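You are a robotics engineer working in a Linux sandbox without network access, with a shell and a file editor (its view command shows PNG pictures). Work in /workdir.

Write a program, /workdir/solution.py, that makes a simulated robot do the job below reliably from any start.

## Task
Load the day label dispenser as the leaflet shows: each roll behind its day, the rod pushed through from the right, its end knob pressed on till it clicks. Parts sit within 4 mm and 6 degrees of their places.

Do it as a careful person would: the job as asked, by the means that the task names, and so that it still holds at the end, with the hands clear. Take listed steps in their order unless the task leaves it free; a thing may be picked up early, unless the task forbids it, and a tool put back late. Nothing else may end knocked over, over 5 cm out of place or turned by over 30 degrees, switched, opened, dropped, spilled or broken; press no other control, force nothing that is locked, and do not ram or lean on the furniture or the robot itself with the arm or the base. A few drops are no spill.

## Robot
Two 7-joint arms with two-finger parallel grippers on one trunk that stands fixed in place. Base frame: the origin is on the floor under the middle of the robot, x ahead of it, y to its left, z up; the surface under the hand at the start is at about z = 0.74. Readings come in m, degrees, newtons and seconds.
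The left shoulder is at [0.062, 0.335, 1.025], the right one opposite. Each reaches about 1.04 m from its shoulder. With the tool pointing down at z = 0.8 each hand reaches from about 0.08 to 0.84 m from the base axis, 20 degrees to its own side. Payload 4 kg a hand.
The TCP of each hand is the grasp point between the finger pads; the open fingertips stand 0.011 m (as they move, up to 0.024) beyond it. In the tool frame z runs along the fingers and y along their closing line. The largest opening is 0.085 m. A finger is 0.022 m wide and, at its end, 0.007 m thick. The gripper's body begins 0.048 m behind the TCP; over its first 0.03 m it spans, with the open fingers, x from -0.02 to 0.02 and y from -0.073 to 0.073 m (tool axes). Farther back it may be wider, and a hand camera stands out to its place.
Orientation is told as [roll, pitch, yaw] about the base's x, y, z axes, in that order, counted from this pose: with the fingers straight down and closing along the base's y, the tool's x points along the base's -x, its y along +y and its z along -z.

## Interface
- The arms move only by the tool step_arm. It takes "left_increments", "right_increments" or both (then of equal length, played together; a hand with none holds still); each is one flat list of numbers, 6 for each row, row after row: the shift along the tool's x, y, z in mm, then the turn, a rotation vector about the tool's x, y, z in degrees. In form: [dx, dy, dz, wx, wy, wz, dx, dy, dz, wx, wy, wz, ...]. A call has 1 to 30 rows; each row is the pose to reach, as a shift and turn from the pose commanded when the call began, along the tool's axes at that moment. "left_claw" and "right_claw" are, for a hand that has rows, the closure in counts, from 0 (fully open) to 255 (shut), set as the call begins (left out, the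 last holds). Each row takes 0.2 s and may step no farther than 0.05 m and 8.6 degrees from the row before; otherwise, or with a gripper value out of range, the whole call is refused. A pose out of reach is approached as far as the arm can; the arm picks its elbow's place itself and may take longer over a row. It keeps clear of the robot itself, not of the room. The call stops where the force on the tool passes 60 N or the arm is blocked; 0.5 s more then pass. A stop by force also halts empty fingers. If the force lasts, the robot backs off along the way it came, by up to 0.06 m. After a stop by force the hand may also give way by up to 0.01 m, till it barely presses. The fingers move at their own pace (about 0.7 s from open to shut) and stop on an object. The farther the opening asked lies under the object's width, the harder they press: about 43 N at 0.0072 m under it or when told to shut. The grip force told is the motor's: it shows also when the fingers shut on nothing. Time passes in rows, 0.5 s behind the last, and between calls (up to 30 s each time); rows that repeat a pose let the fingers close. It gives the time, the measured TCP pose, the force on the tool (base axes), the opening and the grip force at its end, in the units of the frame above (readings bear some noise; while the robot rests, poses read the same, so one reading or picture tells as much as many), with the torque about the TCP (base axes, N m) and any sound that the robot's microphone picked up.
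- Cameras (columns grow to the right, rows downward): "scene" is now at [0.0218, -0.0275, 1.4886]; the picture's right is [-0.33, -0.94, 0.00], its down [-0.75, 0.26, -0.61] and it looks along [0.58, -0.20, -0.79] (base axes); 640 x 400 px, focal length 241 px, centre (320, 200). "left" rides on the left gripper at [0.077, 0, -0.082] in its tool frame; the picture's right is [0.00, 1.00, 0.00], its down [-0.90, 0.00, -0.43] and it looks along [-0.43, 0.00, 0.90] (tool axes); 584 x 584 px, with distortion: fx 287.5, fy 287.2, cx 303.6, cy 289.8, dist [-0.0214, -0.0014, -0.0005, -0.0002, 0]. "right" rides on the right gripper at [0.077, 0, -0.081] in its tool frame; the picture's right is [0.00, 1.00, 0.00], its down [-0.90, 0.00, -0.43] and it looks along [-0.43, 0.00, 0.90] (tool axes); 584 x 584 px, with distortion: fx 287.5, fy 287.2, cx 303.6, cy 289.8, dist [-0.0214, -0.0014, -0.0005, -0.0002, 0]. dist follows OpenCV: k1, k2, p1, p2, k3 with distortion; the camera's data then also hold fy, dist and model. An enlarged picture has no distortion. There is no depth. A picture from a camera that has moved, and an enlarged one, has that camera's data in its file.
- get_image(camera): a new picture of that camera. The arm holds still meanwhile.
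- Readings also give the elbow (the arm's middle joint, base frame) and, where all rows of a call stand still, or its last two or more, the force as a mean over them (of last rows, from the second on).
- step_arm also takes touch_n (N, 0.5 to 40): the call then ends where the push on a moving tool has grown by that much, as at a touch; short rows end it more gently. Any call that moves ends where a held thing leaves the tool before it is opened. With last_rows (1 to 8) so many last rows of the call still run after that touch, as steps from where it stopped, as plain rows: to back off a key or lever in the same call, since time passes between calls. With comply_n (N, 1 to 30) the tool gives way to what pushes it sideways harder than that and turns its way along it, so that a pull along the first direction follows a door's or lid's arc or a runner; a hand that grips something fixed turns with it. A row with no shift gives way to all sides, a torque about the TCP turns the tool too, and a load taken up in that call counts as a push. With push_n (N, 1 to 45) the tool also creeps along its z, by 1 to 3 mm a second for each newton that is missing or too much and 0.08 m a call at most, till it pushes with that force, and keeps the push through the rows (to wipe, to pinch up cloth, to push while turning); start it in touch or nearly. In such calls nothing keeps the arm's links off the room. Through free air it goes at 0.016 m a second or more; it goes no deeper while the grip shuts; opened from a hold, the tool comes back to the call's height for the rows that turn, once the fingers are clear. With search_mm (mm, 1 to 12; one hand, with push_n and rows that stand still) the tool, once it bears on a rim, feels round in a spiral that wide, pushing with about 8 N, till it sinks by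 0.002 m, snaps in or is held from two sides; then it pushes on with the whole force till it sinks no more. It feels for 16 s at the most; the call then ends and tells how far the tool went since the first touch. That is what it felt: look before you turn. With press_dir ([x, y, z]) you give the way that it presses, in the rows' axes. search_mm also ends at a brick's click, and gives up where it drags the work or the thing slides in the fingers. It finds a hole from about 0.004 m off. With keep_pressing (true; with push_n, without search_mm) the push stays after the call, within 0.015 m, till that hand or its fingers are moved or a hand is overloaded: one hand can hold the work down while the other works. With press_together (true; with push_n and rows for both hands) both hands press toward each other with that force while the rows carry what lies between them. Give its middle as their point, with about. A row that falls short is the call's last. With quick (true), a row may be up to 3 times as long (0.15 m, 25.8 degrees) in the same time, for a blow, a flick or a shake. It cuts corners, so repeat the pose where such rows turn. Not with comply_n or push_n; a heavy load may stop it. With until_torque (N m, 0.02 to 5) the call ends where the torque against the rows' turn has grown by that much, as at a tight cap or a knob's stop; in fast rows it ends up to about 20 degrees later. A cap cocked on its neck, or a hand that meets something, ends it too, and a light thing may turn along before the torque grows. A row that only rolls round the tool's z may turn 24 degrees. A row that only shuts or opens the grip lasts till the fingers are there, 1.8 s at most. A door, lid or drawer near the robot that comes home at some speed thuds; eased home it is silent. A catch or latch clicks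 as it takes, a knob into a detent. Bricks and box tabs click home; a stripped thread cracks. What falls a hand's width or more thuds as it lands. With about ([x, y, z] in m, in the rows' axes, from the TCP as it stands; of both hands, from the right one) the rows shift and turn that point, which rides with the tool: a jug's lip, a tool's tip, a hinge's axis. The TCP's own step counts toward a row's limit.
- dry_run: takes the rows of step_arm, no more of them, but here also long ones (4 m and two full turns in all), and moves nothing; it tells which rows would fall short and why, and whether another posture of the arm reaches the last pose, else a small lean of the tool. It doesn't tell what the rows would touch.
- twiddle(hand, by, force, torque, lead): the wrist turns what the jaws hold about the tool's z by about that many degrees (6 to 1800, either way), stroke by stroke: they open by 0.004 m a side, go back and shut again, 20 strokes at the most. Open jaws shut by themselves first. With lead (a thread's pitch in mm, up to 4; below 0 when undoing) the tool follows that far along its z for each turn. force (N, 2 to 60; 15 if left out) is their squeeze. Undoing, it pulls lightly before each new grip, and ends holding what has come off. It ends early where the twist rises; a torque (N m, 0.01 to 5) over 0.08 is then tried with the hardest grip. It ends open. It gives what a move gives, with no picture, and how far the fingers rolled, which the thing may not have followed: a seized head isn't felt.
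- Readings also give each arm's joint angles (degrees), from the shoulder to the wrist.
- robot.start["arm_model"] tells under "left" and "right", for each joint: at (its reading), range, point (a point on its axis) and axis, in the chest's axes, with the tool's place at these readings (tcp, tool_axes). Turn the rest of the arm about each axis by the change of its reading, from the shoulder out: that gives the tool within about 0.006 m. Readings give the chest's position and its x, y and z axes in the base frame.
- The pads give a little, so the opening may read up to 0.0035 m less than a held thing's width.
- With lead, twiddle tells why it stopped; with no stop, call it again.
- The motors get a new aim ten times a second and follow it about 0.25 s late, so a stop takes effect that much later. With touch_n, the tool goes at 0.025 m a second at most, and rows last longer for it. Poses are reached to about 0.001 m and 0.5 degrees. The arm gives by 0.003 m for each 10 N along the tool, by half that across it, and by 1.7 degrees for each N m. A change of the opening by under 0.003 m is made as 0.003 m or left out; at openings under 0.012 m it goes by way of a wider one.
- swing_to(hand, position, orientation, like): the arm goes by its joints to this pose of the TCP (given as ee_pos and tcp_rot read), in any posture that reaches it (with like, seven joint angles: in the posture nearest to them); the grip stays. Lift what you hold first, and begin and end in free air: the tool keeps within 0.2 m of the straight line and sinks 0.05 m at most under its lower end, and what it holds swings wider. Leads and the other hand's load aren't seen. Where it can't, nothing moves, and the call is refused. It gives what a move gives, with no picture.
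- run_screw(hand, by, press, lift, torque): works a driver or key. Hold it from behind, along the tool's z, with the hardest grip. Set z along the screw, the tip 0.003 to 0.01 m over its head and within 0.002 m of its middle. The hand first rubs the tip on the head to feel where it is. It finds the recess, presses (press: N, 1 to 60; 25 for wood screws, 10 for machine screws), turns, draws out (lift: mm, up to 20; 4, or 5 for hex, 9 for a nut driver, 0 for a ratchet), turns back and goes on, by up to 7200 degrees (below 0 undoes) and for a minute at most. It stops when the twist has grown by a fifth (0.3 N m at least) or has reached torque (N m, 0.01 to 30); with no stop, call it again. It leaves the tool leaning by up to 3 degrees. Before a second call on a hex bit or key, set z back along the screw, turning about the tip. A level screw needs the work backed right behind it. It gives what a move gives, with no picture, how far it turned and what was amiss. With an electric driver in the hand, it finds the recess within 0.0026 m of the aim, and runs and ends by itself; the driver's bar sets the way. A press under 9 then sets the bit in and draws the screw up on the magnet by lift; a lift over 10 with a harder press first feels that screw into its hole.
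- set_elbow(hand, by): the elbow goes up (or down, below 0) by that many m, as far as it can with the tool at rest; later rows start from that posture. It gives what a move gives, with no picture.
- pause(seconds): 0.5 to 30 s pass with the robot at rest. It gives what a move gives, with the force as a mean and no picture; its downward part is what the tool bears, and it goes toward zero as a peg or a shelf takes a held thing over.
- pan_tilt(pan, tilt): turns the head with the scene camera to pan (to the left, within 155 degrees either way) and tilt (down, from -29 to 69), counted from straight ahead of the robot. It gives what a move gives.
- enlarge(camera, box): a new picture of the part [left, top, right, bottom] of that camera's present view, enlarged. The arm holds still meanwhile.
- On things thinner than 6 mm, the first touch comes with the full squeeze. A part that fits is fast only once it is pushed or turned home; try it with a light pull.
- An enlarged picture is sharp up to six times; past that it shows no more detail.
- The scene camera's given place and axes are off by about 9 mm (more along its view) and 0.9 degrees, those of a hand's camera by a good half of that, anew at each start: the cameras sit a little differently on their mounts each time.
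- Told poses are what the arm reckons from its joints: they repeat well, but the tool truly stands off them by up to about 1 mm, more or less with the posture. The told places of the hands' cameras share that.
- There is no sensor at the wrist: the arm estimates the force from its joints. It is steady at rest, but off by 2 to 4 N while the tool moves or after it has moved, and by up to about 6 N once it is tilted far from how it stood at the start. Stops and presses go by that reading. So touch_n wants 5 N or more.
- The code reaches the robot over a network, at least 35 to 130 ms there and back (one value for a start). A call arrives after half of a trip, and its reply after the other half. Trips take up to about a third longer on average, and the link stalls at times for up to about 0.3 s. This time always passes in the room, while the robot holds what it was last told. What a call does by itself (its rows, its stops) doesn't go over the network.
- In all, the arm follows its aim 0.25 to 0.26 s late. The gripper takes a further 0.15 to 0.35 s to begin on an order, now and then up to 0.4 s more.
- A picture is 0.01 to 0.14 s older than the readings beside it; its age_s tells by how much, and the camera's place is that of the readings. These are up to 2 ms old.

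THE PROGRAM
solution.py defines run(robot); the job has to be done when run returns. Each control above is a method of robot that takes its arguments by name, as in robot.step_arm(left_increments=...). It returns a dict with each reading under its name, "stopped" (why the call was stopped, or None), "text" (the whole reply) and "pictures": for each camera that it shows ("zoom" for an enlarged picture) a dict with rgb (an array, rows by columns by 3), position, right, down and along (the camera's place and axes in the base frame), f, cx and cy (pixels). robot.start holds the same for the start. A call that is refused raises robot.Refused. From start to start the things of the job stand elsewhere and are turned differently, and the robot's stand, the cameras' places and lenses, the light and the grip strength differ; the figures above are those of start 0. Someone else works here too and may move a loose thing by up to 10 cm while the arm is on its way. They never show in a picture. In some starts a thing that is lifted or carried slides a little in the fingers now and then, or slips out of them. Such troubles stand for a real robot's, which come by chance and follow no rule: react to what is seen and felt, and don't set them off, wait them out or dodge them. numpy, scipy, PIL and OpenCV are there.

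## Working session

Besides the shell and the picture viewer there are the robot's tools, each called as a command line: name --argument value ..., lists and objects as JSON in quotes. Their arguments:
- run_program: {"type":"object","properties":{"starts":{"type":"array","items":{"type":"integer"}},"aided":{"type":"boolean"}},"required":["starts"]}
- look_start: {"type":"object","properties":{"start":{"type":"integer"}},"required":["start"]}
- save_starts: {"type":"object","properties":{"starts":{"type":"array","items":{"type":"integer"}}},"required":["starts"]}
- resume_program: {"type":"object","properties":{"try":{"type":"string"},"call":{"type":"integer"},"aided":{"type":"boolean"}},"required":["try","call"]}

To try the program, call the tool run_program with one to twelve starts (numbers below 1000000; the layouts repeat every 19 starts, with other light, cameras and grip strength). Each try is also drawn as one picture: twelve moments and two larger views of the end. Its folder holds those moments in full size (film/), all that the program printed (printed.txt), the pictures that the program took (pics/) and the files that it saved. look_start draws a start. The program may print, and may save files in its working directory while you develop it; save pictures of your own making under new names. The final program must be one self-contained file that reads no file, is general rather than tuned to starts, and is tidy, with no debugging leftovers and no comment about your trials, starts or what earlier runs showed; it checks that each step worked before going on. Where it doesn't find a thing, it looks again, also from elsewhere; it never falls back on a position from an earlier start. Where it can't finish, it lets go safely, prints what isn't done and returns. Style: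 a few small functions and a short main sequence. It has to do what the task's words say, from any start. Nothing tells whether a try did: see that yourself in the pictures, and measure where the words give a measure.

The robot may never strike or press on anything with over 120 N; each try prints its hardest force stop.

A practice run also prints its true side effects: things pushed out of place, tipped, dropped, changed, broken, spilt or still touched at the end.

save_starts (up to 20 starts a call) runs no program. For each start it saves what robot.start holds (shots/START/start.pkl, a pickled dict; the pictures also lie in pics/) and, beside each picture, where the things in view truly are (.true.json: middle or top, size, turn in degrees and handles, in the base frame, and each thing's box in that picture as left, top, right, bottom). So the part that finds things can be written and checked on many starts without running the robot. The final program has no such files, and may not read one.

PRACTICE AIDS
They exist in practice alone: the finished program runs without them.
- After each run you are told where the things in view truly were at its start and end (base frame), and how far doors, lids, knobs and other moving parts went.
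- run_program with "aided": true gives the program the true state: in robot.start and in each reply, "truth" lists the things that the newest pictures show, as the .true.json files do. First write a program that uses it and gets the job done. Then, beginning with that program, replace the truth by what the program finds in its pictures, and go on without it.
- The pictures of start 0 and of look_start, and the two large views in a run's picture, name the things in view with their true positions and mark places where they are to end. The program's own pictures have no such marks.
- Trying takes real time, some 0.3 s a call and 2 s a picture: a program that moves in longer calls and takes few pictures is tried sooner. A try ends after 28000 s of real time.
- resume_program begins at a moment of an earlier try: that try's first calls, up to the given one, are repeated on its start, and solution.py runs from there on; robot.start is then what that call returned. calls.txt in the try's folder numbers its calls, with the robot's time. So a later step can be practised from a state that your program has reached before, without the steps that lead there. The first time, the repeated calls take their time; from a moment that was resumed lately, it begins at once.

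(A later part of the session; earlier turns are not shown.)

```bash
cd /workdir; sed -n 1,520p solution.py
```

```text
"""Loads the day label dispenser: dividers, rolls, rod, end knob.

Lengths are in mm, angles in degrees, poses are 4 x 4 matrices. The dispenser's frame lies on the table under the middle
of the rod, with x away from the day strip and y toward Monday. Every round part has its axis along its own y.
A fit is a pose with its support, the share of the thing's outline that lies on edges in the pictures.
"""
from contextlib import suppress
from copy import copy
from dataclasses import dataclass, replace
from itertools import product

import cv2
import numpy as np
from numpy.linalg import inv, norm
from scipy.ndimage import gaussian_filter1d, map_coordinates
from scipy.optimize import least_squares
from scipy.spatial import ConvexHull
from scipy.spatial.transform import Rotation

TABLE = 740.0
DOWN = np.diag([-1.0, 1.0, -1.0, 1.0])


class Unfinished(Exception):
    """The job can't go on."""


class Slipped(Exception):
    """A part has left the fingers."""


# ---------------------------------------------------------------- poses

def shift(x=0.0, y=0.0, z=0.0):
    T = np.eye(4)
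    T[:3, 3] = x, y, z
    return T


def turn(x=0.0, y=0.0, z=0.0):
    T = np.eye(4)
    T[:3, :3] = Rotation.from_rotvec([x, y, z], degrees=True).as_matrix()
    return T


def twist(v):
    return shift(*v[:3]) @ turn(*v[3:6])


def untwist(T):
    return np.r_[T[:3, 3], Rotation.from_matrix(T[:3, :3]).as_rotvec(degrees=True)]


def apply(T, points):
    return np.asarray(points, float) @ T[:3, :3].T + T[:3, 3]


def nudged(T, xs, ys, yaws):
    return [T @ shift(x, y) @ turn(z=yaw) for x, y, yaw in product(xs, ys, yaws)]


def heading(T):
    return np.degrees(np.arctan2(-T[0, 1], T[1, 1]))


def apart(A, B):
    return norm(A[:3, 3] - B[:3, 3])


def unit(v):
    return v / norm(v)


def between(a, b):
    return np.degrees(np.arccos(np.clip(unit(a) @ unit(b), -1, 1)))


def forward(T):
    return T if abs(heading(T)) < 90 else T @ turn(z=180)


def on_table(T):
    return shift(*T[:2, 3], TABLE) @ turn(z=heading(T))


def upright(T):
    """T rolled about its y till its z is uppermost."""
    return T @ turn(y=np.degrees(np.arctan2(T[2, 0], T[2, 2])))


# ---------------------------------------------------------------- shapes, as lists of convex bodies

def box(xs, ys, zs):
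    return np.array(list(product(xs, ys, zs)), float)


def lathe(*rings):
    """A body that is round about y, from the (y, radius) of its rings."""
    return np.array([[r * np.cos(a), y, r * np.sin(a)] for y, r in rings for a in np.arange(24) * np.pi / 12])


def bay(i):
    """The y of a day's bay, counted from Monday."""
    return (3 - i) * 31.0


def tips(width):
    """How far the fingertips stand beyond the TCP."""
    return np.interp(width, [0, 25, 52, 69, 85], [24.2, 23.9, 20.8, 16.6, 11])


def gripper(width):
    """The fingers and their body in the tool's frame."""
    tip, y = tips(width), width / 2
    joint = box((-15, 15), (y + 1, y + 20), [tip - 40])
    side = [np.r_[joint, box((-12, 12), (y - 1, y + 9), [tip + 1])], np.r_[joint, box((-21, 21), (12, 76), [-75])]]
    return side + [body * [1, -1, 1] for body in side] + [box((-38, 38), (-45, 45), (-78, -68))]


def filled(bodies):
    """Points all over and inside the bodies."""
    return np.concatenate([(body[:, None] * t + body * (1 - t)).reshape(-1, 3) for body in bodies for t in (0.25, 0.5)])


def overlap(points, hulls):
    """How deep the points reach into any of the convex hulls."""
    return max(-(points @ hull.equations[:, :3].T + hull.equations[:, 3]).max(1).min() for hull in hulls)


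CAMERA = [box((50, 100), (-24, 24), (-110, -70))]
TABLE_TOP = [box((0, 1500), (-1000, 1000), (TABLE - 100, TABLE - 2))]

# The dispenser
STRIP = [box((-60.6, -41.4), (bay(i) - 13.9, bay(i) + 13.9), [10.4]) for i in range(7)]
STRIP_CORNERS = box((-63, -39), (-112, 112), [10.4])
TUB = [box((-38, 38), (-113, 113), (10, 33))]
BUSH = [lathe((0, 12))]
SIDE_WALL = [box((28, 37), (-113, 113), (0, 31.5))]
END_WALL = [box((-37, 37), (-113, -107), (0, 56))]
CASE = [box((-65, 44), (-113, 113), (0, 10))] + [wall * [k, k, 1] for k in (-1, 1) for wall in SIDE_WALL + END_WALL]
ENVELOPE = [box((-67, 46), (-115, 115), (0, 12)), box((-39, 39), (-115, 115), (0, 60))]
MARKINGS = [box((-63, -37), (-112, 112), [10.4]), box([-37], (-112, 112), (10, 31))]
MARKINGS += [lathe((y - 3, 14), (y + 3, 14)) + [0, 0, 38] for y in (-110, 110)]

# The parts
DIVIDER = [np.r_[box((-32.5, 32.5), (-1.5, 1.5), (-66, -8)), box((-13, 13), (-1.5, 1.5), [10])]]
DIVIDER_EDGE = [np.r_[box([32.5], (-1.5, 1.5), (-66, -8)), box([19], (-1.5, 1.5), [4.5])]]
DIVIDER_HOLE = np.array([0, 0, -38.0])
DIVIDER_LEANS = [shift(z=-66) @ turn(x=angle) @ shift(z=66) for angle in (0, -6, 6)]
ROLL = [lathe((-12, 25.8), (12, 25.8))]
ROD = [lathe((-13, 9.5), (-11, 11.5), (13, 11.5)), lathe((13, 5), (252, 5), (253, 4))]
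KNOB = [lathe((-13, 12), (11, 12), (13, 10))]

# Their rests, each in the frame of the part on it
STAND = [box((-38, 38), (-22, 22), (-74, -67)), box((-33, 33), (-7, 7), (-74, -52))]
RACK = [box((-33, 33), (-32, 32), (-33.5, -19))]
ROD_REST = [box((-22, 22), (20, 227), (-27, -23))] + [box((-14, 14), (y - 6, y + 6), (-27, 0)) for y in (40, 207)]
KNOB_REST = [box((-16, 16), (-20, 20), (-20, -10))]


# ---------------------------------------------------------------- fitting shapes to pictures

# How far a fit may stray from its guess along and about x, y and z
LEVEL, FREE = (6, 6, 0.5, 0, 0, 8), (8, 8, 8, 12, 12, 12)


class View:
    """A picture with its camera's pose and a mask of the pixels that count."""

    def __init__(self, picture, mount=np.eye(4)):
        self.told = shift(*1000 * picture["position"])
        axes = np.stack([picture["right"], picture["down"], picture["along"]], 1)
        self.told[:3, :3] = Rotation.from_matrix(axes).as_matrix()
        self.pose = self.told @ mount
        self.f = np.array([picture["f"], picture.get("fy", picture["f"])])
        self.centre = np.array([picture["cx"], picture["cy"]]) - 0.5
        self.dist = np.array(picture.get("dist", np.zeros(5)), float)
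        self.rgb = picture["rgb"].astype(np.float32)
        self.size = np.array(self.rgb.shape[1::-1])
        self.free = np.ones(self.rgb.shape[:2], np.uint8)

    def __iter__(self):
        """One view may stand where several are taken."""
        yield self

    def project(self, points, pose=None):
        q = apply(inv(self.pose if pose is None else pose), points)
        x, y = np.moveaxis(np.clip(q[..., :2] / np.maximum(q[..., 2:], 1.0), -2.5, 2.5), -1, 0)
        k1, k2, p1, p2, _ = self.dist
        r = x * x + y * y
        s = 1 + r * (k1 + r * k2)
        bent = [x * s + 2 * p1 * x * y + p2 * (r + 2 * x * x), y * s + p1 * (r + 2 * y * y) + 2 * p2 * x * y]
        return self.centre + self.f * np.stack(bent, -1)

    def without(self, bodies, T=np.eye(4)):
        """This view with all that lies behind the bodies left out."""
        view = copy(self)
        view.free = self.free.copy()
        for body in bodies:
            cv2.fillConvexPoly(view.free, cv2.convexHull(self.project(apply(T, body)).round().astype(np.int32)), 0)
        return view

    def shows(self, uv):
        rows = uv.reshape(len(uv), -1, 2).astype(np.float32)
        return cv2.remap(self.free, rows, None, cv2.INTER_NEAREST).reshape(uv.shape[:-1]) > 0

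    def sample(self, uv):
        return cv2.remap(self.rgb, uv.astype(np.float32), None, cv2.INTER_LINEAR, borderMode=cv2.BORDER_REPLICATE)

    def colours(self, points):
        return self.sample(self.project(points)[None])[0]

    def facing(self, T):
        """The cosine of the angle between the y of T and the way to the camera."""
        return unit(apply(inv(T), self.pose[:3, 3]))[1]


def outline(view, body, T):
    """Points round a convex body's silhouette, with the outward normals that it has there in the picture."""
    uv = view.project(apply(T, body))
    a = cv2.convexHull(uv.astype(np.float32), returnPoints=False)[:, 0]
    b = np.roll(a, -1)
    length = norm(uv[b] - uv[a], axis=1)
    density = np.ptp(body, axis=0).max() ** 0.5 * 8 / length.sum()
    counts = np.where(length > 8, np.maximum(length * density, 3), 1).astype(int)
    side = np.repeat(np.arange(len(a)), counts)
    t = np.concatenate([(np.arange(n) + 1) / (n + 1) for n in counts])[:, None]
    normal = (uv[b] - uv[a])[:, ::-1] * [1, -1] / (length[:, None] + 1e-9)
    return body[a[side]] * (1 - t) + body[b[side]] * t, normal[side]


def nearest_edges(view, uv, normal, span, sign):
    """Along each normal the nearest strong edge within the span, and its merit."""
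    steps = np.arange(-np.ceil(span.max()) - 3, np.ceil(span.max()) + 3.1, 0.5)
    line = uv[:, None] + steps[:, None] * normal[:, None]
    profile = sum(view.sample(line + k * normal[:, None, ::-1] * [1, -1]) for k in (-1.5, 0, 1.5)) / 3
    slope = 2 * gaussian_filter1d(profile, 1.6, axis=1, order=1) / (profile.mean((1, 2), keepdims=True) + 20)
    strength = (slope * sign).max(2) if sign else norm(slope, axis=2)
    crest = (strength >= np.roll(strength, 1, 1)) & (strength > np.roll(strength, -1, 1))
    away = np.abs(steps) / span[:, None]
    merit = (crest & (away <= 1)) * np.clip(strength - 0.015, 0, 0.25) ** 0.5 * np.exp(-away ** 2)
    k = merit.argmax(1).clip(1, len(steps) - 2)
    a, b, c = (strength[np.arange(len(k)), k + d] for d in (-1, 0, 1))
    offset = steps[k] + 0.25 * np.clip((a - c) / (a - 2 * b + c - 1e-9), -2, 2)
    return uv + offset[:, None] * normal, merit.max(1)


def match(view, bodies, T, reach, sign):
    """Pairs the bodies' outline with edges within reach; sign is 1 for dark bodies, -1 for bright ones, 0 for any."""
    points, normal = (np.concatenate(part) for part in zip(*(outline(view, body, T) for body in bodies)))
    uv = view.project(apply(T, points))
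    seen = view.shows(uv)
    points, uv, normal = points[seen], uv[seen], normal[seen]
    scale = view.f[0] / np.maximum(apply(inv(view.pose) @ T, points)[:, 2], 20)
    edges, merit = nearest_edges(view, uv, normal, np.maximum(reach * scale, 1.5), sign) if seen.any() else (uv, scale)
    return points, edges, normal, scale, merit


def fit(views, bodies, T, slack, reaches=(4, 2.5, 1.5, 1), sign=0):
    """Moves the bodies from T till their outline lies on the pictures' edges."""
    slack = np.r_[slack, 0.3]
    free, start, v = np.flatnonzero(slack), T, np.zeros(7)

    def misses(view, points, edges, normal, scale, merit):
        pixels = ((view.project(apply(start @ twist(v), points)) - edges) * normal).sum(1) + v[6]
        return np.where(merit > 0, pixels / np.maximum(scale, 1.5), 99)

    def cost(values):
        v[free] = values
        e = np.concatenate([misses(*pairs) for pairs in matches]) / (0.25 * reach)
        return np.r_[np.sign(e) * np.sqrt(np.log1p(e * e)), values / slack[free]]

    for reach in reaches:
        matches = [(view, *match(view, bodies, T, reach, sign)) for view in views]
        v[free] = least_squares(cost, v[free], method="lm", xtol=1e-3, ftol=1e-5).x
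        T = start @ twist(v)
    miss = np.concatenate([misses(*pairs) for pairs in matches])
    return T, (np.abs(miss) < 0.5).sum() / max(len(miss), 25)


def best(fits):
    return max(fits, key=lambda found: found[1], default=(None, 0))


def contrast(views, bodies, T, reach, sign):
    merit = np.concatenate([match(view, bodies, T, reach, sign)[4] for view in views])
    return merit.sum() / max(len(merit), 25)


def promising(views, bodies, guesses, sign):
    return sorted(guesses, key=lambda T: -contrast(views, bodies, T, 3, sign))[:3]


def best_fit(views, bodies, guesses, slack, sign=0):
    fits = (fit(views, bodies, T, slack, sign=sign) for T in promising(views, bodies, guesses, sign))
    return max(fits, key=lambda found: found[1] + contrast(views, bodies, found[0], 1, sign))


# ---------------------------------------------------------------- searching the table top

# Hue and brightness of each day's colour; None is black
DAYS = {"Monday": (220, 1.1), "Tuesday": (48, 1.35), "Wednesday": (1, 1.15), "Thursday": (21, 0.62),
        "Friday": (133, 0.85), "Saturday": (25, 1.35), "Sunday": None}
CELL = 2.5
GRID = np.stack(np.meshgrid(np.arange(200, 1000, CELL), np.arange(-720, 720, CELL), indexing="ij"), -1)


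def white(pixels):
    grey = pixels.mean(1)
    return np.median(pixels[grey >= np.median(grey)], 0)


def plan(view, height):
    """The picture of the table top laid flat at that height, in colours relative to the table's."""
    uv = view.project(np.dstack([GRID, np.full(GRID.shape[:2], TABLE + height)]))
    rgb, seen = view.sample(uv), view.shows(uv)
    rgb /= white(rgb[seen])
    soft = cv2.blur(rgb, (5, 5))
    bare = seen & (np.ptp(soft, axis=2) < 0.07 * soft.mean(2)) & (soft.mean(2) > 0.7)
    patches = cv2.findContours(bare.astype(np.uint8), cv2.RETR_EXTERNAL, cv2.CHAIN_APPROX_SIMPLE)[0]
    top = np.zeros(seen.shape, np.uint8)
    for contour in sorted(patches, key=cv2.contourArea)[-1:]:
        cv2.fillConvexPoly(top, cv2.convexHull(contour), 1)
    return np.where((seen & (top > 0))[..., None], rgb, 1.0).astype(np.float32)


def likeness(rgb, colour):
    """How much each pixel has the colour."""
    hue, sat, val = np.moveaxis(cv2.cvtColor(rgb, cv2.COLOR_RGB2HSV), -1, 0)
    if colour is None:
        return np.clip((0.55 - val) / 0.2, 0, 1) * np.clip((0.4 - sat) / 0.15, 0, 1)
    off = ((hue - colour[0] + 180) % 360 - 180) / 14, np.log((val + 0.01) / colour[1]) / 0.55
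    return np.exp(-off[0] ** 2 - off[1] ** 2) * np.clip((sat - 0.25) / 0.2, 0, 1)


def colour_at(view, T):
    """The day's colour that prevails on the roll at T."""
    near = norm(GRID - T[:2, 3], axis=2) < 20
    rgb = plan(view, T[2, 3] - TABLE + 12)[near][None]
    return max(DAYS.values(), key=lambda colour: likeness(rgb, colour).sum())


def peaks(maps, spots, yaws, count, gap=5):
    """The poses at which each spot lies highest on its map."""
    top, top_yaw = np.full(GRID.shape[:2], -9.0), np.zeros(GRID.shape[:2])
    for yaw in yaws:
        total = sum(cv2.warpAffine(image, np.array([[1, 0, -y], [0, 1, -x]]), image.shape[::-1])
                    for image, (x, y, _) in zip(maps, apply(turn(z=yaw), spots) / CELL))
        top_yaw[total > top] = yaw
        top = np.maximum(top, total)
    found, highest = [], top.max()
    while len(found) < count and top.max() > 0.3 * highest:
        i, j = np.unravel_index(top.argmax(), top.shape)
        found.append(shift(*GRID[i, j], TABLE) @ turn(z=top_yaw[i, j]))
        cv2.circle(top, (int(j), int(i)), gap, -9, -1)
    return found


def find_patches(like, width):
    """The places of that width that stand higher on the map than all around them."""
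    n = round(width / CELL)
    like = cv2.GaussianBlur(like, (0, 0), n / 4)
    ring = cv2.circle(np.zeros((2 * n + 1, 2 * n + 1), np.uint8), (n, n), n, 1)
    return peaks([like - cv2.dilate(like, ring)], [[0, 0, 0]], [0], 6, n)


def fit_strip(view, T, slack=(5, 5, 1, 0, 0, 3)):
    view = view.without(TUB, T)
    guesses = [T @ shift(x, y) for x in range(-9, 10, 3) for y in (-4, 0, 4)]
    return best(fit(view, STRIP, G, slack, (5, 3, 2, 1), 1) for G in promising(view, STRIP, guesses, 1))


def find_dispenser(view):
    """Finds the dispenser by the row of colours on its day strip."""
    rgb = plan(view, 10)
    maps = [cv2.blur(likeness(rgb, colour), (11, 11)) for colour in DAYS.values()]
    strips = peaks(maps, [[0, bay(i), 0] for i in range(7)], range(0, 360, 3), 4)
    return best(fit_strip(view, T @ shift(51), (10, 10, 5, 1, 1, 5)) for T in strips)


def find_stand(view):
    """Finds the dividers' stand as a long dark bar."""
    dark = likeness(plan(view, 8), None)
    bar = cv2.blur(dark, (25, 25)) - cv2.blur(dark, (51, 51))
    return peaks([bar] * 7, [[0, y, 0] for y in range(-105, 106, 35)], range(-90, 90, 3), 1)


def cover(like, eye, body, poses):
    """For each pose, how much higher the map lies just inside the body's shadow on the table than just outside."""
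    rays = body @ poses[:, :3, :3].transpose(0, 2, 1) + poses[:, None, :3, 3] - eye
    cast = (eye[:2] + rays[..., :2] * (TABLE - eye[2]) / rays[..., 2:] - GRID[0, 0]) / CELL
    rim = np.take_along_axis(cast, (cast @ lathe((0, 1)).T[::2]).argmax(1)[..., None], 1)
    side = np.roll(rim, -1, 1) - rim
    length = norm(side, axis=2) + 1e-6
    out = 1.5 * side[..., ::-1] * [1, -1] / length[..., None]
    step = sum(-sign * map_coordinates(like, (rim + t * side + sign * out).T, order=1).T
               for t in (0.17, 0.5, 0.83) for sign in (-1, 1))
    return (step * length).sum(1) / (length.sum(1) + 20)


def tumble(like, eye, spot, body, mark):
    """Likely poses of a body that may lie any way up, with its mark on the ray from the eye to the spot."""
    dice = np.random.default_rng(0)
    poses = np.tile(np.eye(4), (4000, 1, 1))
    poses[:, :3, :3] = turns = Rotation.random(4000, dice).as_matrix()
    heights = dice.uniform(-70, 85, 4000).clip(0) - ((body - mark) @ turns[:, 2].T).min(0)
    poses[:, :3, 3] = spot + (eye - spot) * heights[:, None] / (eye[2] - TABLE) - turns @ mark
    poses = poses[cover(like, eye, body, poses).argsort()[-30:]]
    for size in (1, 0.7, 0.4):
        nudges = np.array([twist(v) for v in dice.normal(0, size, (60, 6)) * [3, 3, 3, 7, 7, 7]] + [np.eye(4)])
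        tried = poses[:, None] @ shift(*mark) @ nudges @ shift(*-mark)
        scores = cover(like, eye, body, tried.reshape(-1, 4, 4)).reshape(30, -1)
        poses = tried[np.arange(30), scores.argmax(1)]
    return poses[scores.max(1).argsort()[:-13:-1]]


def find_strays(view, part):
    """Yields likely poses for each place that looks like the part; a divider shows by the dark hole in its face."""
    rgb, eye = plan(view, 0), view.pose[:3, 3]
    if part.bodies is DIVIDER:
        for T in find_patches(-rgb.min(2), 15):
            face = np.median(rgb[np.abs(norm(GRID - T[:2, 3], axis=2) - 15) < 2], 0)
            yield tumble(np.exp(-(norm(rgb / face - 1, axis=2) / 0.25) ** 2), eye, T[:3, 3], DIVIDER[0], DIVIDER_HOLE)
    else:
        like = likeness(rgb, part.colour)
        for T in find_patches(like, 1.1 * part.width):
            yield tumble(like, eye, T[:3, 3], part.bodies[0], np.zeros(3))


# ---------------------------------------------------------------- measuring the parts

def details(view, part, T):
    """A part's bodies with the rims of the face that it turns to the camera."""
    cosine = view.facing(T)
    if part.bodies is ROLL and abs(cosine) > 0.2:
        return ROLL + [lathe((12 * np.sign(cosine), radius)) for radius in (25.8, 14)]
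    if part.bodies is KNOB and abs(cosine) > 0.2:
        return KNOB + ([lathe((11, 12)), lathe((13, 10))] if cosine > 0 else [lathe((-13, 12)), lathe((-13, 5.3))])
    if part.bodies is DIVIDER and abs(cosine) > 0.4:
        return DIVIDER + [lathe((1.5 * np.sign(cosine), 6.5)) + DIVIDER_HOLE]
    return part.bodies


def measure(views, part, guesses, slack):
    """The best fit of a part. A divider counts only with a bright and even face, the rod mostly by its dark head."""
    view, standing = next(iter(views)), part.bodies is DIVIDER and not all(slack)
    T, support = best_fit(views, DIVIDER if standing else details(view, part, guesses[0]), guesses, slack, -standing)
    if part.bodies is DIVIDER:
        face = view.colours(apply(T, box((-25, -13, 13, 25), [0], (-55, -40, -27, -14))))
        even = abs(view.facing(T)) < 0.4 or np.median(norm(face / np.median(face, 0) - 1, axis=1)) < 0.35
        support *= even and np.median(face) > 0.48 * np.percentile(view.rgb, 80)
    if part.bodies is ROD:
        support = min(support + 0.25, fit(views, ROD[:1], T, (2, 2, 0, 0, 0, 1), (2.5, 1.5), 1)[1])
    return T, support


def tinted(view, colour):
    """The view with each pixel as bright as it is like the colour, and with print filled in."""
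    like = likeness(view.rgb / white(view.rgb[view.free > 0]), colour)
    view = copy(view)
    view.rgb = np.dstack([200 * cv2.morphologyEx(np.minimum(like, 0.4), cv2.MORPH_CLOSE, np.ones((15, 15)))] * 3)
    return view


def measure_tinted(views, part, guesses):
    """Fits a round part to its colour first, then to the pictures' edges with either end forward."""
    T, share = best_fit([tinted(view, part.colour) for view in views], part.bodies, guesses, FREE, -1)
    ends = T, T @ turn(z=180)
    T, support = best(fit(views, details(views[0], part, G), G, (1, 1, 1, 3, 3, 3), (1.5, 1)) for G in ends)
    return T, (share + support) / 2


def measure_fallen(views, part, T, ray):
    """Searches ever more widely round a pose that was seen along the ray."""
    dice, fits = np.random.default_rng(0), []
    angles = [3, 3, 0.5] if part.bodies is ROD else [8, 8, 6]
    for spread in (0.4, 1, 2, 3, 4, 1):
        middle = part.corners(T).mean(0)
        nudges = dice.normal(0, spread, (100, 7)) * [1, 1, 1, *angles, 6]
        guesses = [shift(*middle + v[6] * ray) @ twist(v) @ shift(*-middle) @ T for v in nudges]
        guesses = [shift(z=max(TABLE - part.corners(G)[:, 2].min(), 0)) @ G for G in guesses]
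        fits.append(measure_tinted(views, part, guesses) if part.squat else measure(views, part, guesses, FREE))
        T, support = best(fits)
        if support > 0.9:
            break
    return T, support


def fit_held_divider(view, T):
    """The camera sees a held divider edge-on: its sides, and its outermost corner against the dark dispenser."""
    T, support = fit(view, DIVIDER_EDGE, T, (0, 1, 0, 0.5, 0, 0), sign=-1)
    corner = -66 if apply(inv(T), view.pose[:3, 3])[0] > 32.5 else -8
    slides = np.arange(-15, 15, 0.1)
    level = view.colours(apply(T, box(32.3 + slides, [0], [corner]))).mean(1)
    return T @ shift(slides[gaussian_filter1d(level, 2, order=1).argmin()]), support


def fit_droop(view, T):
    """The camera sees a held rod from behind: its tip lies at the first sharp change along its back."""
    poses = [T @ turn(x=angle) for angle in np.arange(-10, 7, 0.025)]
    uv = view.project([apply(G, box(np.arange(-1.5, 1.6, 0.25), [252], [4.9])) for G in poses])
    level = np.log(view.sample(uv).mean(1) + 10)
    change = norm(gaussian_filter1d(level, 4, axis=0, order=1), axis=1) * view.shows(uv).all(1)
    first = (change > 0.012).argmax()
    return poses[first + change[first:first + 12].argmax()]


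def fit_held_rod(view, tip, T):
    """Finds the head, then the droop from the enlarged tip, and the sideways turn from the shaft."""
    guesses = [T @ shift(0, y, z) for y, z in product(range(-8, 9, 4), repeat=2)]
    head, _ = best_fit(view, ROD[:1], guesses, (0.5, 2, 2, 1, 0, 0))
    T = fit_droop(tip, shift(*(head - T)[:3, 3]) @ T)
    T, support = best_fit(view, ROD, [T @ turn(z=yaw) for yaw in (-0.6, 0, 0.6)], (0.5, 1, 1, 0, 0, 1))
    return fit_droop(tip, T), support


def printed(view, T):
    """Whether the top of a roll at T shows print."""
    arc = np.radians(np.arange(-45, 45, 2.0))
    lines = np.array([[[25.8 * np.sin(a), y, 25.8 * np.cos(a)] for a in arc] for y in (-2, 0, 2)])
```

```bash
cd /workdir; sed -n 521,1040p solution.py
```

```text
    rgb = view.sample(view.project(apply(T, lines)))
    steps = np.abs(rgb[:, 2:] - rgb[:, :-2]).max(2)
    return np.percentile(steps, 92) > 0.5 * rgb.mean()


# ---------------------------------------------------------------- parts and grips

@dataclass(eq=False)
class Part:
    name: str
    bodies: list
    rest: list
    seat: np.ndarray                  # its place in the dispenser's frame
    width: float                      # between the fingers, in the usual grip
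    play: float                       # how much wider they open for it
    near: tuple = (0, 0)              # where to begin looking for it, from the dispenser
    colour: tuple = None
    hands: tuple = ("left", "right")  # those that can put it in
    pose: np.ndarray = None           # where it is, if that is known
    seen: np.ndarray = None           # where it was last
    home: np.ndarray = None           # where it was on its rest
    astray: bool = False              # whether it may have left its rest

    @property
    def squat(self):
        return self.bodies is ROLL or self.bodies is KNOB

    def corners(self, T):
        return apply(T, np.concatenate(self.bodies))

    def lose(self):
        """Keeps its last known pose only as the place to look first."""
        self.pose, self.seen, self.astray = None, self.seen if self.pose is None else self.pose, True


@dataclass(eq=False)
class Grip:
    """A hand at H in the frame of a part at T. A usual grip is one that the part can be put in its place with."""
    hand: "Hand"
    T: np.ndarray
    H: np.ndarray
    width: float
    gape: float
    usual: bool = True
    cost: float = 0

    @property
    def goal(self):
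        return self.T @ self.H

    def resembles(self, other):
        A, B = self.goal, other.goal
        return abs(A[:3, 1] @ B[:3, 1]) > 0.9 and A[:3, 2] @ B[:3, 2] > 0.98 and apart(A, B) < 12

    def has_room(self, hulls):
        """Whether the gripper with its camera is clear of the hulls on its way in, and when it shuts."""
        ways = [(self.width, 0)] + [(self.gape, back) for back in (0, 15, 30, 50)]
        return all(overlap(apply(self.goal @ shift(z=-back), filled(gripper(width) + CAMERA)), hulls) < 1.1
                   for width, back in ways)


def across(hand, width, depth, back=0.0, lean=0.0, tilt=0.0):
    """The pose of a hand that shuts along x, its fingertips that deep and its camera to its own side."""
    return (shift(y=back * hand.side) @ turn(y=-lean) @ turn(x=-tilt * hand.side) @ turn(z=180 + 90 * hand.side)
            @ DOWN @ shift(z=depth - tips(width)))


def grasp(hand, part, lean, share=1.0):
    """The usual pose of the hand on a part; the more it leans, the less deep it goes, to keep off the part's rest."""
    if part.bodies is DIVIDER:
        return turn(y=-lean) @ turn(z=180) @ DOWN @ shift(z=26 * share - 24)
    back, tilt, depth, room = {"rod": (3.5, 25, 9, 23), "knob": (3, 8, 6, 11)}.get(part.name, (0, 0, 14, 30))
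    room -= ((part.width + part.play) / 2 + 7) * np.sin(np.radians(abs(lean))) + 11 * np.sin(np.radians(tilt))
    return across(hand, part.width, max(min(room, depth * share), 3), back, lean, tilt)


def least_lean(hand, part, *poses):
    """The least lean at which the arm reaches the part at all the poses."""
    return next((lean for lean in range(0, 45, 3) if all(hand.reaches(T @ grasp(hand, part, lean)) for T in poses)), 45)


def usual_grips(hand, part, T, seat):
    flat = part.bodies is DIVIDER
    ends = [turn(z=0), turn(z=180)] if len(part.hands) == 2 else [turn(z=0)]
    effort = least_lean(hand, part, seat)
    for end, side, lean, share in product(ends, [0] if flat else [0, 180], range(-45, 46, 3), (1, 0.6, 0.25)):
        H = grasp(hand, part, lean, share)
        if hand.name in part.hands and (not flat or lean > -16 and hand.reaches(seat @ H)):
            cost = effort + 40 * (1 - share) + flat * abs(lean - effort) / 3
            yield Grip(hand, T @ end @ turn(y=side), H, part.width, part.width + part.play, True, cost)


def other_holds(hand, part, T):
    """Where jaws fit on a fallen part: its pose, theirs on it, their width, the cost of each depth, and of the hold."""
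    if part.bodies is DIVIDER:
        depths = {6: 0, 4.5: 1, 3: 3, 1.5: 30, 0: 60, -1.5: 90}
        yield T, shift(z=-33), 3, {-16: 0, -22: 24}, 100
        yield T, shift(z=-28) @ turn(x=90), 76, depths, 125
        for z, cost in (-40, 100), (-22, 110), (-55, 110):
            yield T, shift(z=z) @ turn(z=90), 65, depths, cost
    elif part.squat:
        for angle in range(0, 180, 15):
            yield T @ turn(y=angle), turn(x=90), part.width, {4: 0, 0: 5, -4: 20}, 100
        yield T, np.eye(4), np.ptp(part.bodies[0][:, 1]), {5: 0, -3: 10}, 125
    elif hand.name in part.hands and part.home is not None and T[2, 3] < TABLE + 20:
        for angle, y in product(range(45, 136, 5), range(60, 181, 20)):
            yield T @ turn(y=angle), shift(y=y) @ turn(x=90), 10, {6: 0, 4: 2, 2: 10}, abs(y - 120) / 5 - 60


def other_grips(hand, part, T):
    for pose, jaws, width, depths, cost in other_holds(hand, part, T):
        gape = min(width + (8 if part.bodies is ROD else 14), 85)
        for angle, spin, depth in product(range(0, 360, 6), (0, 180), depths):
            H = jaws @ turn(y=angle) @ turn(z=spin) @ shift(z=depth - tips(width))
            in_the_way = abs(100 - between(H[:3, 2], DOWN[:3, 2])) / 3 if part.bodies is DIVIDER else 0
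            yield Grip(hand, pose, H, width, gape, False, cost + depths[depth] + in_the_way)


def meeting(left, right):
    """How a part must be turned so that two hands on it come from above, each from its own side."""
    up, aside = -unit(left[:3, 2] + right[:3, 2] + 1e-6), unit(right[:3, 2] - left[:3, 2] + 1e-6)
    T = np.eye(4)
    T[:3, :3] = np.cross(aside, up), aside, up
    return T


# ---------------------------------------------------------------- hands

class Hand:
    """An arm with its gripper and camera. While it has a part, held is that part's pose in the tool's frame."""

    def __init__(self, robot, name):
        self.robot, self.name = robot, name
        self.side = 1 if name == "left" else -1
        self.shoulder = np.array([62.0, 335.0 * self.side, 1025.0])
        self.rest = shift(380, 440 * self.side, 980) @ turn(z=180) @ DOWN
        self.other = self.part = self.grip = self.held = None
        self.heard = ""
        self.read(robot.pause(seconds=0.5))
        self.whole = View(robot.get_image(camera=name)["pictures"][name])
        self.lens = inv(self.pose) @ self.whole.told
        self.mount = np.eye(4)

    def read(self, reply):
        angles = Rotation.from_euler("xyz", reply[self.name + "_tcp_rot"], degrees=True).as_rotvec(degrees=True)
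        self.aim = self.pose = twist(np.r_[1000 * np.array(reply[self.name + "_ee_pos"]), angles]) @ DOWN
        self.opening, self.joints = 1000 * reply[self.name + "_opening"], reply[self.name + "_joint angles"]
        self.force = np.array(reply[self.name + "_wrist_force"])
        self.heard += str(reply.get("heard"))

    def check(self, reply):
        """Raises Slipped if the fingers have lost their part."""
        told = f"({self.name} hand): the held thing left" in str(reply["stopped"])
        if self.part and (told or 1000 * reply[self.name + "_opening"] < max(self.grip.width - 5, 1.2)):
            self.part.pose, self.part = self.carried(), None
            raise Slipped

    def clicked(self):
        return "snap" in self.heard or "click" in self.heard

    def at(self, goal):
        return norm(untwist(inv(goal) @ self.pose)) < 5

    def reaches(self, T):
        return all(norm(apply(T, [0, 0, z]) - self.shoulder) < 715 for z in (-310, -360))

    def wound(self, T):
        """How far the wrist is turned at T, counted from where the camera stands away from the shoulder."""
        return np.angle(complex(*T[:2, 0]) / complex(*(T[:3, 3] - self.shoulder)[:2]), deg=True)

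    def strain(self, T):
        """How awkward a pose is; infinite for one that the arm can't take."""
        slant, spin = between(T[:3, 2], DOWN[:3, 2]), abs(self.wound(T))
        return slant + max(spin - 120, 0) if slant < 56 and spin < 155 and self.reaches(T) else np.inf

    def safe_height(self):
        """The height at which the hand and what it holds pass over all that stands on the table."""
        hang = self.pose[2, 3] - self.part.corners(self.carried())[:, 2].min() if self.part else 0
        return TABLE + max(125, 102 + hang)

    def raised(self, T):
        return shift(z=max(self.safe_height() - T[2, 3], 0)) @ T

    def leaned(self, T, angle):
        """T leaned about its origin toward the shoulder."""
        axis = unit((T[:3, 3] - self.shoulder)[1::-1] * [1, -1])
        return shift(*T[:3, 3]) @ turn(*angle * axis) @ shift(*-T[:3, 3]) @ T

    def eased(self, T):
        """T at the safe height or above, leaned as much as the reach asks."""
        T = self.raised(T)
        return next(filter(self.reaches, (self.leaned(T, angle) for angle in range(0, 13, 2))), T)

    # Moving

    def play(self, path, width=None, **options):
        """Goes through the poses, a row for each, unless it is stopped or falls too far behind to go on."""
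        if width is not None:
            options[self.name + "_claw"] = int(np.clip(3 * (85 - width), 0, 255))
        for i in range(0, len(path), 30):
            rows = [float(v) for T in path[i:i + 30] for v in untwist(inv(self.aim) @ T)]
            try:
                reply = self.robot.step_arm(**{self.name + "_increments": rows}, **options)
            except self.robot.Refused:
                return
            self.read(reply)
            self.check(reply)
            self.other.check(reply)
            if reply["stopped"]:
                return
            goal = path[i:i + 30][-1]
            if apart(goal, self.pose) < 2.5:
                self.aim = goal @ twist(0.3 * untwist(inv(goal) @ self.pose))

    def move(self, *poses, step=40.0, **options):
        """Goes straight from pose to pose, in rows no longer than the step."""
        path = []
        for last, goal in zip((self.aim,) + poses, poses):
            way = untwist(inv(last) @ goal)
            n = int(max(norm(way[:3]) / step, norm(way[3:]) / 8.0)) + 1
            path += [last @ twist(way * (i + 1) / n) for i in range(n)]
        self.play(path, **options)

    def cross(self, goal, **options):
        """Up, across and down to the goal; the wrist turns the way that keeps it off its stops."""
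        up, over = self.eased(self.pose), self.eased(goal)
        midway = shift(*(up + over)[:3, 3] / 2) @ DOWN
        far = max(norm(untwist(inv(up) @ over)[3:]), abs(self.wound(up) - self.wound(over))) > 130
        self.move(up, *[midway @ turn(z=self.wound(midway))] if far else [], over, goal, **options)
        return self.at(goal)

    def unwind(self):
        """Rises, and swings the arm into an easy posture."""
        height = self.safe_height() + 60
        for _ in range(4):
            if self.pose[2, 3] < height - 5:
                self.move(shift(z=height - self.pose[2, 3]) @ self.pose)
        place = [0.5, 0.15 * self.side, 0.98] if self.part else list(self.rest[:3, 3] / 1000)
        with suppress(self.robot.Refused):
            reply = self.robot.swing_to(hand=self.name, position=place, orientation=[0, 0, 180],
                                        like=[0, 20, 0, 90, 0, 70, 0])
            self.read(reply)
            self.check(reply)

    def travel(self, goal, **options):
        """Goes to the goal, by way of an easier posture if need be; tells whether it got there."""
        cramped = abs(self.joints[4]) > 75 or self.joints[5] < 10 or abs(self.joints[6]) > 165
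        if not (cramped and self.other.at(self.other.rest)) and self.cross(goal, **options):
            return True
        self.unwind()
        return self.cross(goal, **options)

    def park(self):
        if not self.at(self.rest):
            self.travel(self.rest)

    def alone(self):
        """This hand, with the other out of its way if that is empty."""
        if not self.other.part:
            self.other.park()
        return self

    # Looking

    def facing(self, T, distance):
        """The pose from which the camera looks along the -z of T at its origin."""
        return T @ DOWN @ shift(0.15 * distance, 0, -distance) @ shift(*-self.lens[:3, 3])

    def hover(self, target, distance, spin=180, lean=0, **options):
        """Takes the camera to where it looks down on the target, leaning as much as the reach asks."""
        for angle in range(lean, 60, 3):
            T = self.raised(self.facing(self.leaned(shift(*target) @ turn(z=spin), angle), distance))
            if self.reaches(T):
                break
        self.travel(T, **options)

    def spin(self, part):
        """How far round the hand is turned while it works on the part."""
        return 180 + 90 * self.side * part.squat

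    def frame(self, points, margin):
        """The square of the camera's view that holds the points."""
        around = (points[:, None] + box(*[(-margin, margin)] * 3)).reshape(-1, 3)
        uv = self.whole.project(around, self.pose @ self.lens @ self.mount).clip(0, self.whole.size)
        half = max(np.ptp(uv, axis=0).max() / 2, 48)
        middle = ((uv.min(0) + uv.max(0)) / 2).clip(half, self.whole.size - half)
        return [int(v) for v in np.r_[middle - half, middle + half]]

    def look(self, points=None, margin=10):
        """A view from the hand's camera without the fingers, enlarged round the points if any are given."""
        if points is None:
            picture = self.robot.get_image(camera=self.name)["pictures"][self.name]
        else:
            picture = self.robot.enlarge(camera=self.name, box=self.frame(points, margin))["pictures"]["zoom"]
        view = View(picture, self.mount).without(gripper(self.opening), self.pose)
        return view.without(gripper(self.other.opening), self.other.pose) if self.other.part else view

    def survey(self, points=None, margin=10):
        """Like look, but without what the hand holds."""
        view = self.look(points, margin)
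        return view.without(self.part.bodies, self.carried()) if self.part else view

    # Holding

    def poise(self, grip):
        return self.travel(grip.goal @ shift(z=-50), width=grip.gape)

    def seize(self, part, grip):
        """From the poise, shuts the fingers on the part; backs off again if they don't find it."""
        self.move(grip.goal @ shift(z=-35), width=grip.gape)
        self.move(grip.goal, step=5, touch_n=8)
        if apart(self.pose, grip.goal) < 4:
            self.play([self.aim], grip.width - 8)
            if -2 < self.opening - grip.width < (0.7 if part.bodies is KNOB and grip.usual else 1.5):
                self.part, self.grip, self.held = part, grip, inv(self.pose) @ grip.T
                return True
            self.play([self.aim], grip.gape)
        self.move(self.pose @ shift(z=-50), step=15)
        return False

    def release(self):
        self.part.pose, self.part = self.carried(), None
        self.play([self.aim], self.grip.width + 8)
        self.move(self.pose @ shift(z=-45), step=12)

    def carried(self):
        """The held part's pose."""
        return self.pose @ self.held

    def holding(self, T):
        """The hand's pose that puts the held part at T."""
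        return T @ inv(self.held)

    def slides(self):
        """The poses that the held part may have slid to."""
        pad = self.pose @ shift(z=tips(self.grip.width) - 8)
        return [pad @ twist([x, 0, z, 0, angle, 0]) @ inv(pad) @ self.carried()
                for x in (0, -5, 5) for z in (0, -4, 4, 8, 12, 16, 20, 25) for angle in (0, -5, 5, -12, 12)]

    def adopt(self, T, support):
        """Takes a sound fit as the held part's pose."""
        if support > 0.55:
            self.held = inv(self.pose) @ T
        return bool(support > 0.55)

    def feed(self, T, way, step):
        """Pushes the held part along the way to T for as long as it keeps going; gives how far short it stays."""
        before, short = np.inf, (T - self.carried())[:3, 3] @ way
        while 0.7 < short < before - 1.5:
            self.move(self.holding(T), step=step, touch_n=7)
            before, short = short, (T - self.carried())[:3, 3] @ way
        return short


class Job:
    """The hands, the parts, and what is known of their places; base is the dispenser's pose."""

    def __init__(self, robot):
        self.robot, self.dice = robot, np.random.default_rng(0)
        self.hands = self.left, self.right = Hand(robot, "left"), Hand(robot, "right")
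        self.left.other, self.right.other = self.right, self.left
        self.case = Part("dispenser", CASE, [], np.eye(4), 74, 11)
        self.dividers = [Part(f"divider {i + 1}", DIVIDER, STAND, shift(0, bay(i + 0.5), 76), 3, 20, (-80, -280))
                         for i in range(6)]
        self.rolls = [Part(f"{day} roll", ROLL, RACK, shift(0, bay(i), 35.5), 51, 20, (-140, 110), DAYS[day])
                      for i, day in enumerate(DAYS)]
        self.rod = Part("rod", ROD, ROD_REST, shift(0, -126, 38), 23, 16, (80, -240), None, ("right",))
        self.knob = Part("knob", KNOB, KNOB_REST, shift(0, 126, 38), 24, 11, (30, 220), DAYS["Wednesday"], ("left",))
        self.parts = self.dividers + self.rolls + [self.rod, self.knob]
        self.waiting = list(self.parts)
        self.base = shift(580, 0, TABLE)

    def nearest(self, point):
        return min(self.hands, key=lambda hand: norm(point - hand.shoulder)).alone()

    def located(self):
        return [part for part in self.parts if part.pose is not None]

    def vacant(self, T):
        """Whether no part is known to be at T."""
        return all(apart(part.pose, T) > 14 for part in self.located())

    def rests(self, parts):
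        return [apply(part.home, body) for part in parts if part.home is not None for body in part.rest]

    def obstacles(self, part):
        """What a hand must keep off at the part, the table first."""
        bodies = [apply(other.pose, body) for other in self.located() if other is not part for body in other.bodies]
        bodies += [apply(self.base, body) for body in CASE] + (self.rests(self.parts) if part.astray else [])
        return [ConvexHull(body) for body in TABLE_TOP + bodies]


# ---------------------------------------------------------------- finding the dispenser

# Offsets from the dispenser to look at from above
VIEWPOINTS = [(-10, -230), (-10, 200), (-150, 150), (100, -300), (100, 250), (-150, -300), (-50, 0), (-50, 450),
              (-50, -480)]
# The x and y of the spot looked at, and the camera's distance, spin and lean
CALIBRATION = [(-50, 0, 320, 180, 0), (-50, 90, 240, 180, 0), (-50, -90, 240, 180, 0), (-50, 0, 260, 180, 28),
               (-160, 0, 220, 90, 0), (-50, 0, 260, 90, 28), (-50, 0, 330, 180, 0), (0, 0, 220, 270, 0),
               (-50, 0, 260, 270, 28)]


def overlook(job, first, only=None):
    """Yields a hand and its view from one high place after another, beginning over the first."""
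    for place in [first[:2, 3]] + [job.base[:2, 3] + offset for offset in VIEWPOINTS]:
        spot = np.r_[place + job.dice.uniform(-25, 25, 2), TABLE]
        hand = only or job.nearest(spot)
        hand.hover(spot, 440, width=None if hand.part else 85)
        yield hand, hand.survey()


def seek_dispenser(job, only=None):
    for _, view in overlook(job, job.base, only):
        T, support = find_dispenser(view)
        if support > 0.65:
            job.base = on_table(T)
            return
    raise Unfinished("the dispenser is nowhere to be seen")


def see_strip(job, hand):
    seats = [apply(job.base @ part.seat, DIVIDER[0]) for part in job.dividers if part not in job.waiting]
    return fit_strip(hand.survey(apply(job.base, STRIP_CORNERS)).without(seats), job.base)


def sight(job, hand, part):
    """Measures the dispenser with the hand that is to bring the part, turned as it will be then."""
    for _ in range(3):
        hand.alone().hover(apply(job.base, [-51, 0, 10]), 220, hand.spin(part) + heading(forward(job.base)))
        T, support = see_strip(job, hand)
        if support > (0.55 if apart(T, job.base) < 2 else 0.8):
            job.base = T
            return
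        seek_dispenser(job, hand)
    raise Unfinished("the dispenser can't be measured")


def solve_mount(job, hand, views):
    """Finds the camera's mount and the dispenser's pose on which the views agree; tells whether they do."""
    fits = (fit_strip(view, job.base, (10, 10, 10, 1, 1, 3)) for view in views)
    fits = (found if found[1] > 0.9 else find_dispenser(view) for view, found in zip(views, fits))
    seen = [(view, view.project(apply(T, STRIP_CORNERS))) for view, (T, support) in zip(views, fits) if support > 0.85]

    def poses(v):
        return twist(v[:6]), job.base @ twist([*v[6:9], 0, 0, v[9]])

    def misses(v):
        mount, base = poses(v)
        pixels = [(view.project(apply(base, STRIP_CORNERS), view.told @ mount) - uv).ravel() * 700 / view.f[0]
                  for view, uv in seen]
        return np.concatenate(pixels + [v[:6] / [5, 5, 8, 0.5, 0.5, 0.5], [base[2, 3] - TABLE]])

    result = least_squares(misses, np.zeros(10), loss="soft_l1")
    hand.mount, job.base = poses(result.x)
    return len(seen) > 5 and result.fun.std() < 2.5


def calibrate(job, hand):
    """Finds how the camera sits on the hand from views of the day strip."""
    for _ in range(2):
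        views = []
        for x, y, distance, spin, lean in CALIBRATION:
            hand.hover(apply(job.base, [x, y, 10]), distance, spin, lean)
            views.append(hand.look(apply(job.base, STRIP_CORNERS), 20))
        solve_mount(job, hand, views)
        for view in views:
            view.pose = view.told @ hand.mount
        if solve_mount(job, hand, views):
            return
        seek_dispenser(job, hand)
    raise Unfinished(f"the {hand.name} camera can't be calibrated")


# ---------------------------------------------------------------- finding the parts

def spot_dividers(job, hand, view, parts):
    """Looks into the stand; for dividers that have never left it, also from above either end."""
    nudges = [shift(x, y, 74) @ lean for x, y, lean in product((-14, -7, 0, 7), range(0, 42, 3), DIVIDER_LEANS)]
    for stand, along in product(find_stand(view), (0, -80, 80)):
        if along:
            if all(part.astray for part in parts):
                return
            hand.hover(apply(stand, [0, along, 0]), 400)
        close = hand.survey(apply(stand, box((-35, 35), (-145, 145), (0, 84))))
        for y in range(105, -148, -42):
            T, support = measure(close, job.dividers[0], [stand @ shift(y=y) @ nudge for nudge in nudges], LEVEL)
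            if parts and support > 0.7 and job.vacant(T):
                part = parts.pop(0)
                part.pose, part.astray = T, False


def level_fits(hand, view, part, *heights):
    """Yields fits of a round part that lies level, at the height of its rest or at the other heights."""
    width, usual, yaws = {"rod": (24, 27, range(0, 360, 2)),
                          "knob": (24, 20, range(0, 360, 15))}.get(part.name, (48, 33.5, range(-90, 90, 15)))
    for height in (usual, *heights):
        for spot in find_patches(likeness(plan(view, height), part.colour), width):
            spot = spot @ shift(z=height)
            T, _ = best_fit(view, part.bodies, [spot @ turn(z=yaw) for yaw in yaws], LEVEL)
            close = hand.survey(np.r_[part.corners(T), part.corners(spot)])
            if part.squat:
                guesses = [T] + nudged(spot, range(-12, 13, 4), range(-12, 13, 4), yaws)
            else:
                guesses = nudged(T, (-3, 0, 3), (-4, 0, 4), np.arange(-3, 3.1, 0.5))
            yield measure(close, part, [best_fit(close, part.bodies, guesses, LEVEL)[0]], LEVEL)


def fallen_fits(job, hand, view, part):
    """Yields fits of a part that lies any way up."""
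    for other in job.located():
        if part.squat and other.colour == part.colour:
            view = view.without(other.bodies, other.pose)
    for guesses in find_strays(view, part):
        close = hand.survey(part.corners(guesses[0]), 20)
        fits = (measure(close, part, [guess], FREE) for guess in guesses)
        fits = [(T, support) for T, support in fits if part.squat or abs(view.facing(T)) > 0.4]
        if fits:
            yield best(fits)
```

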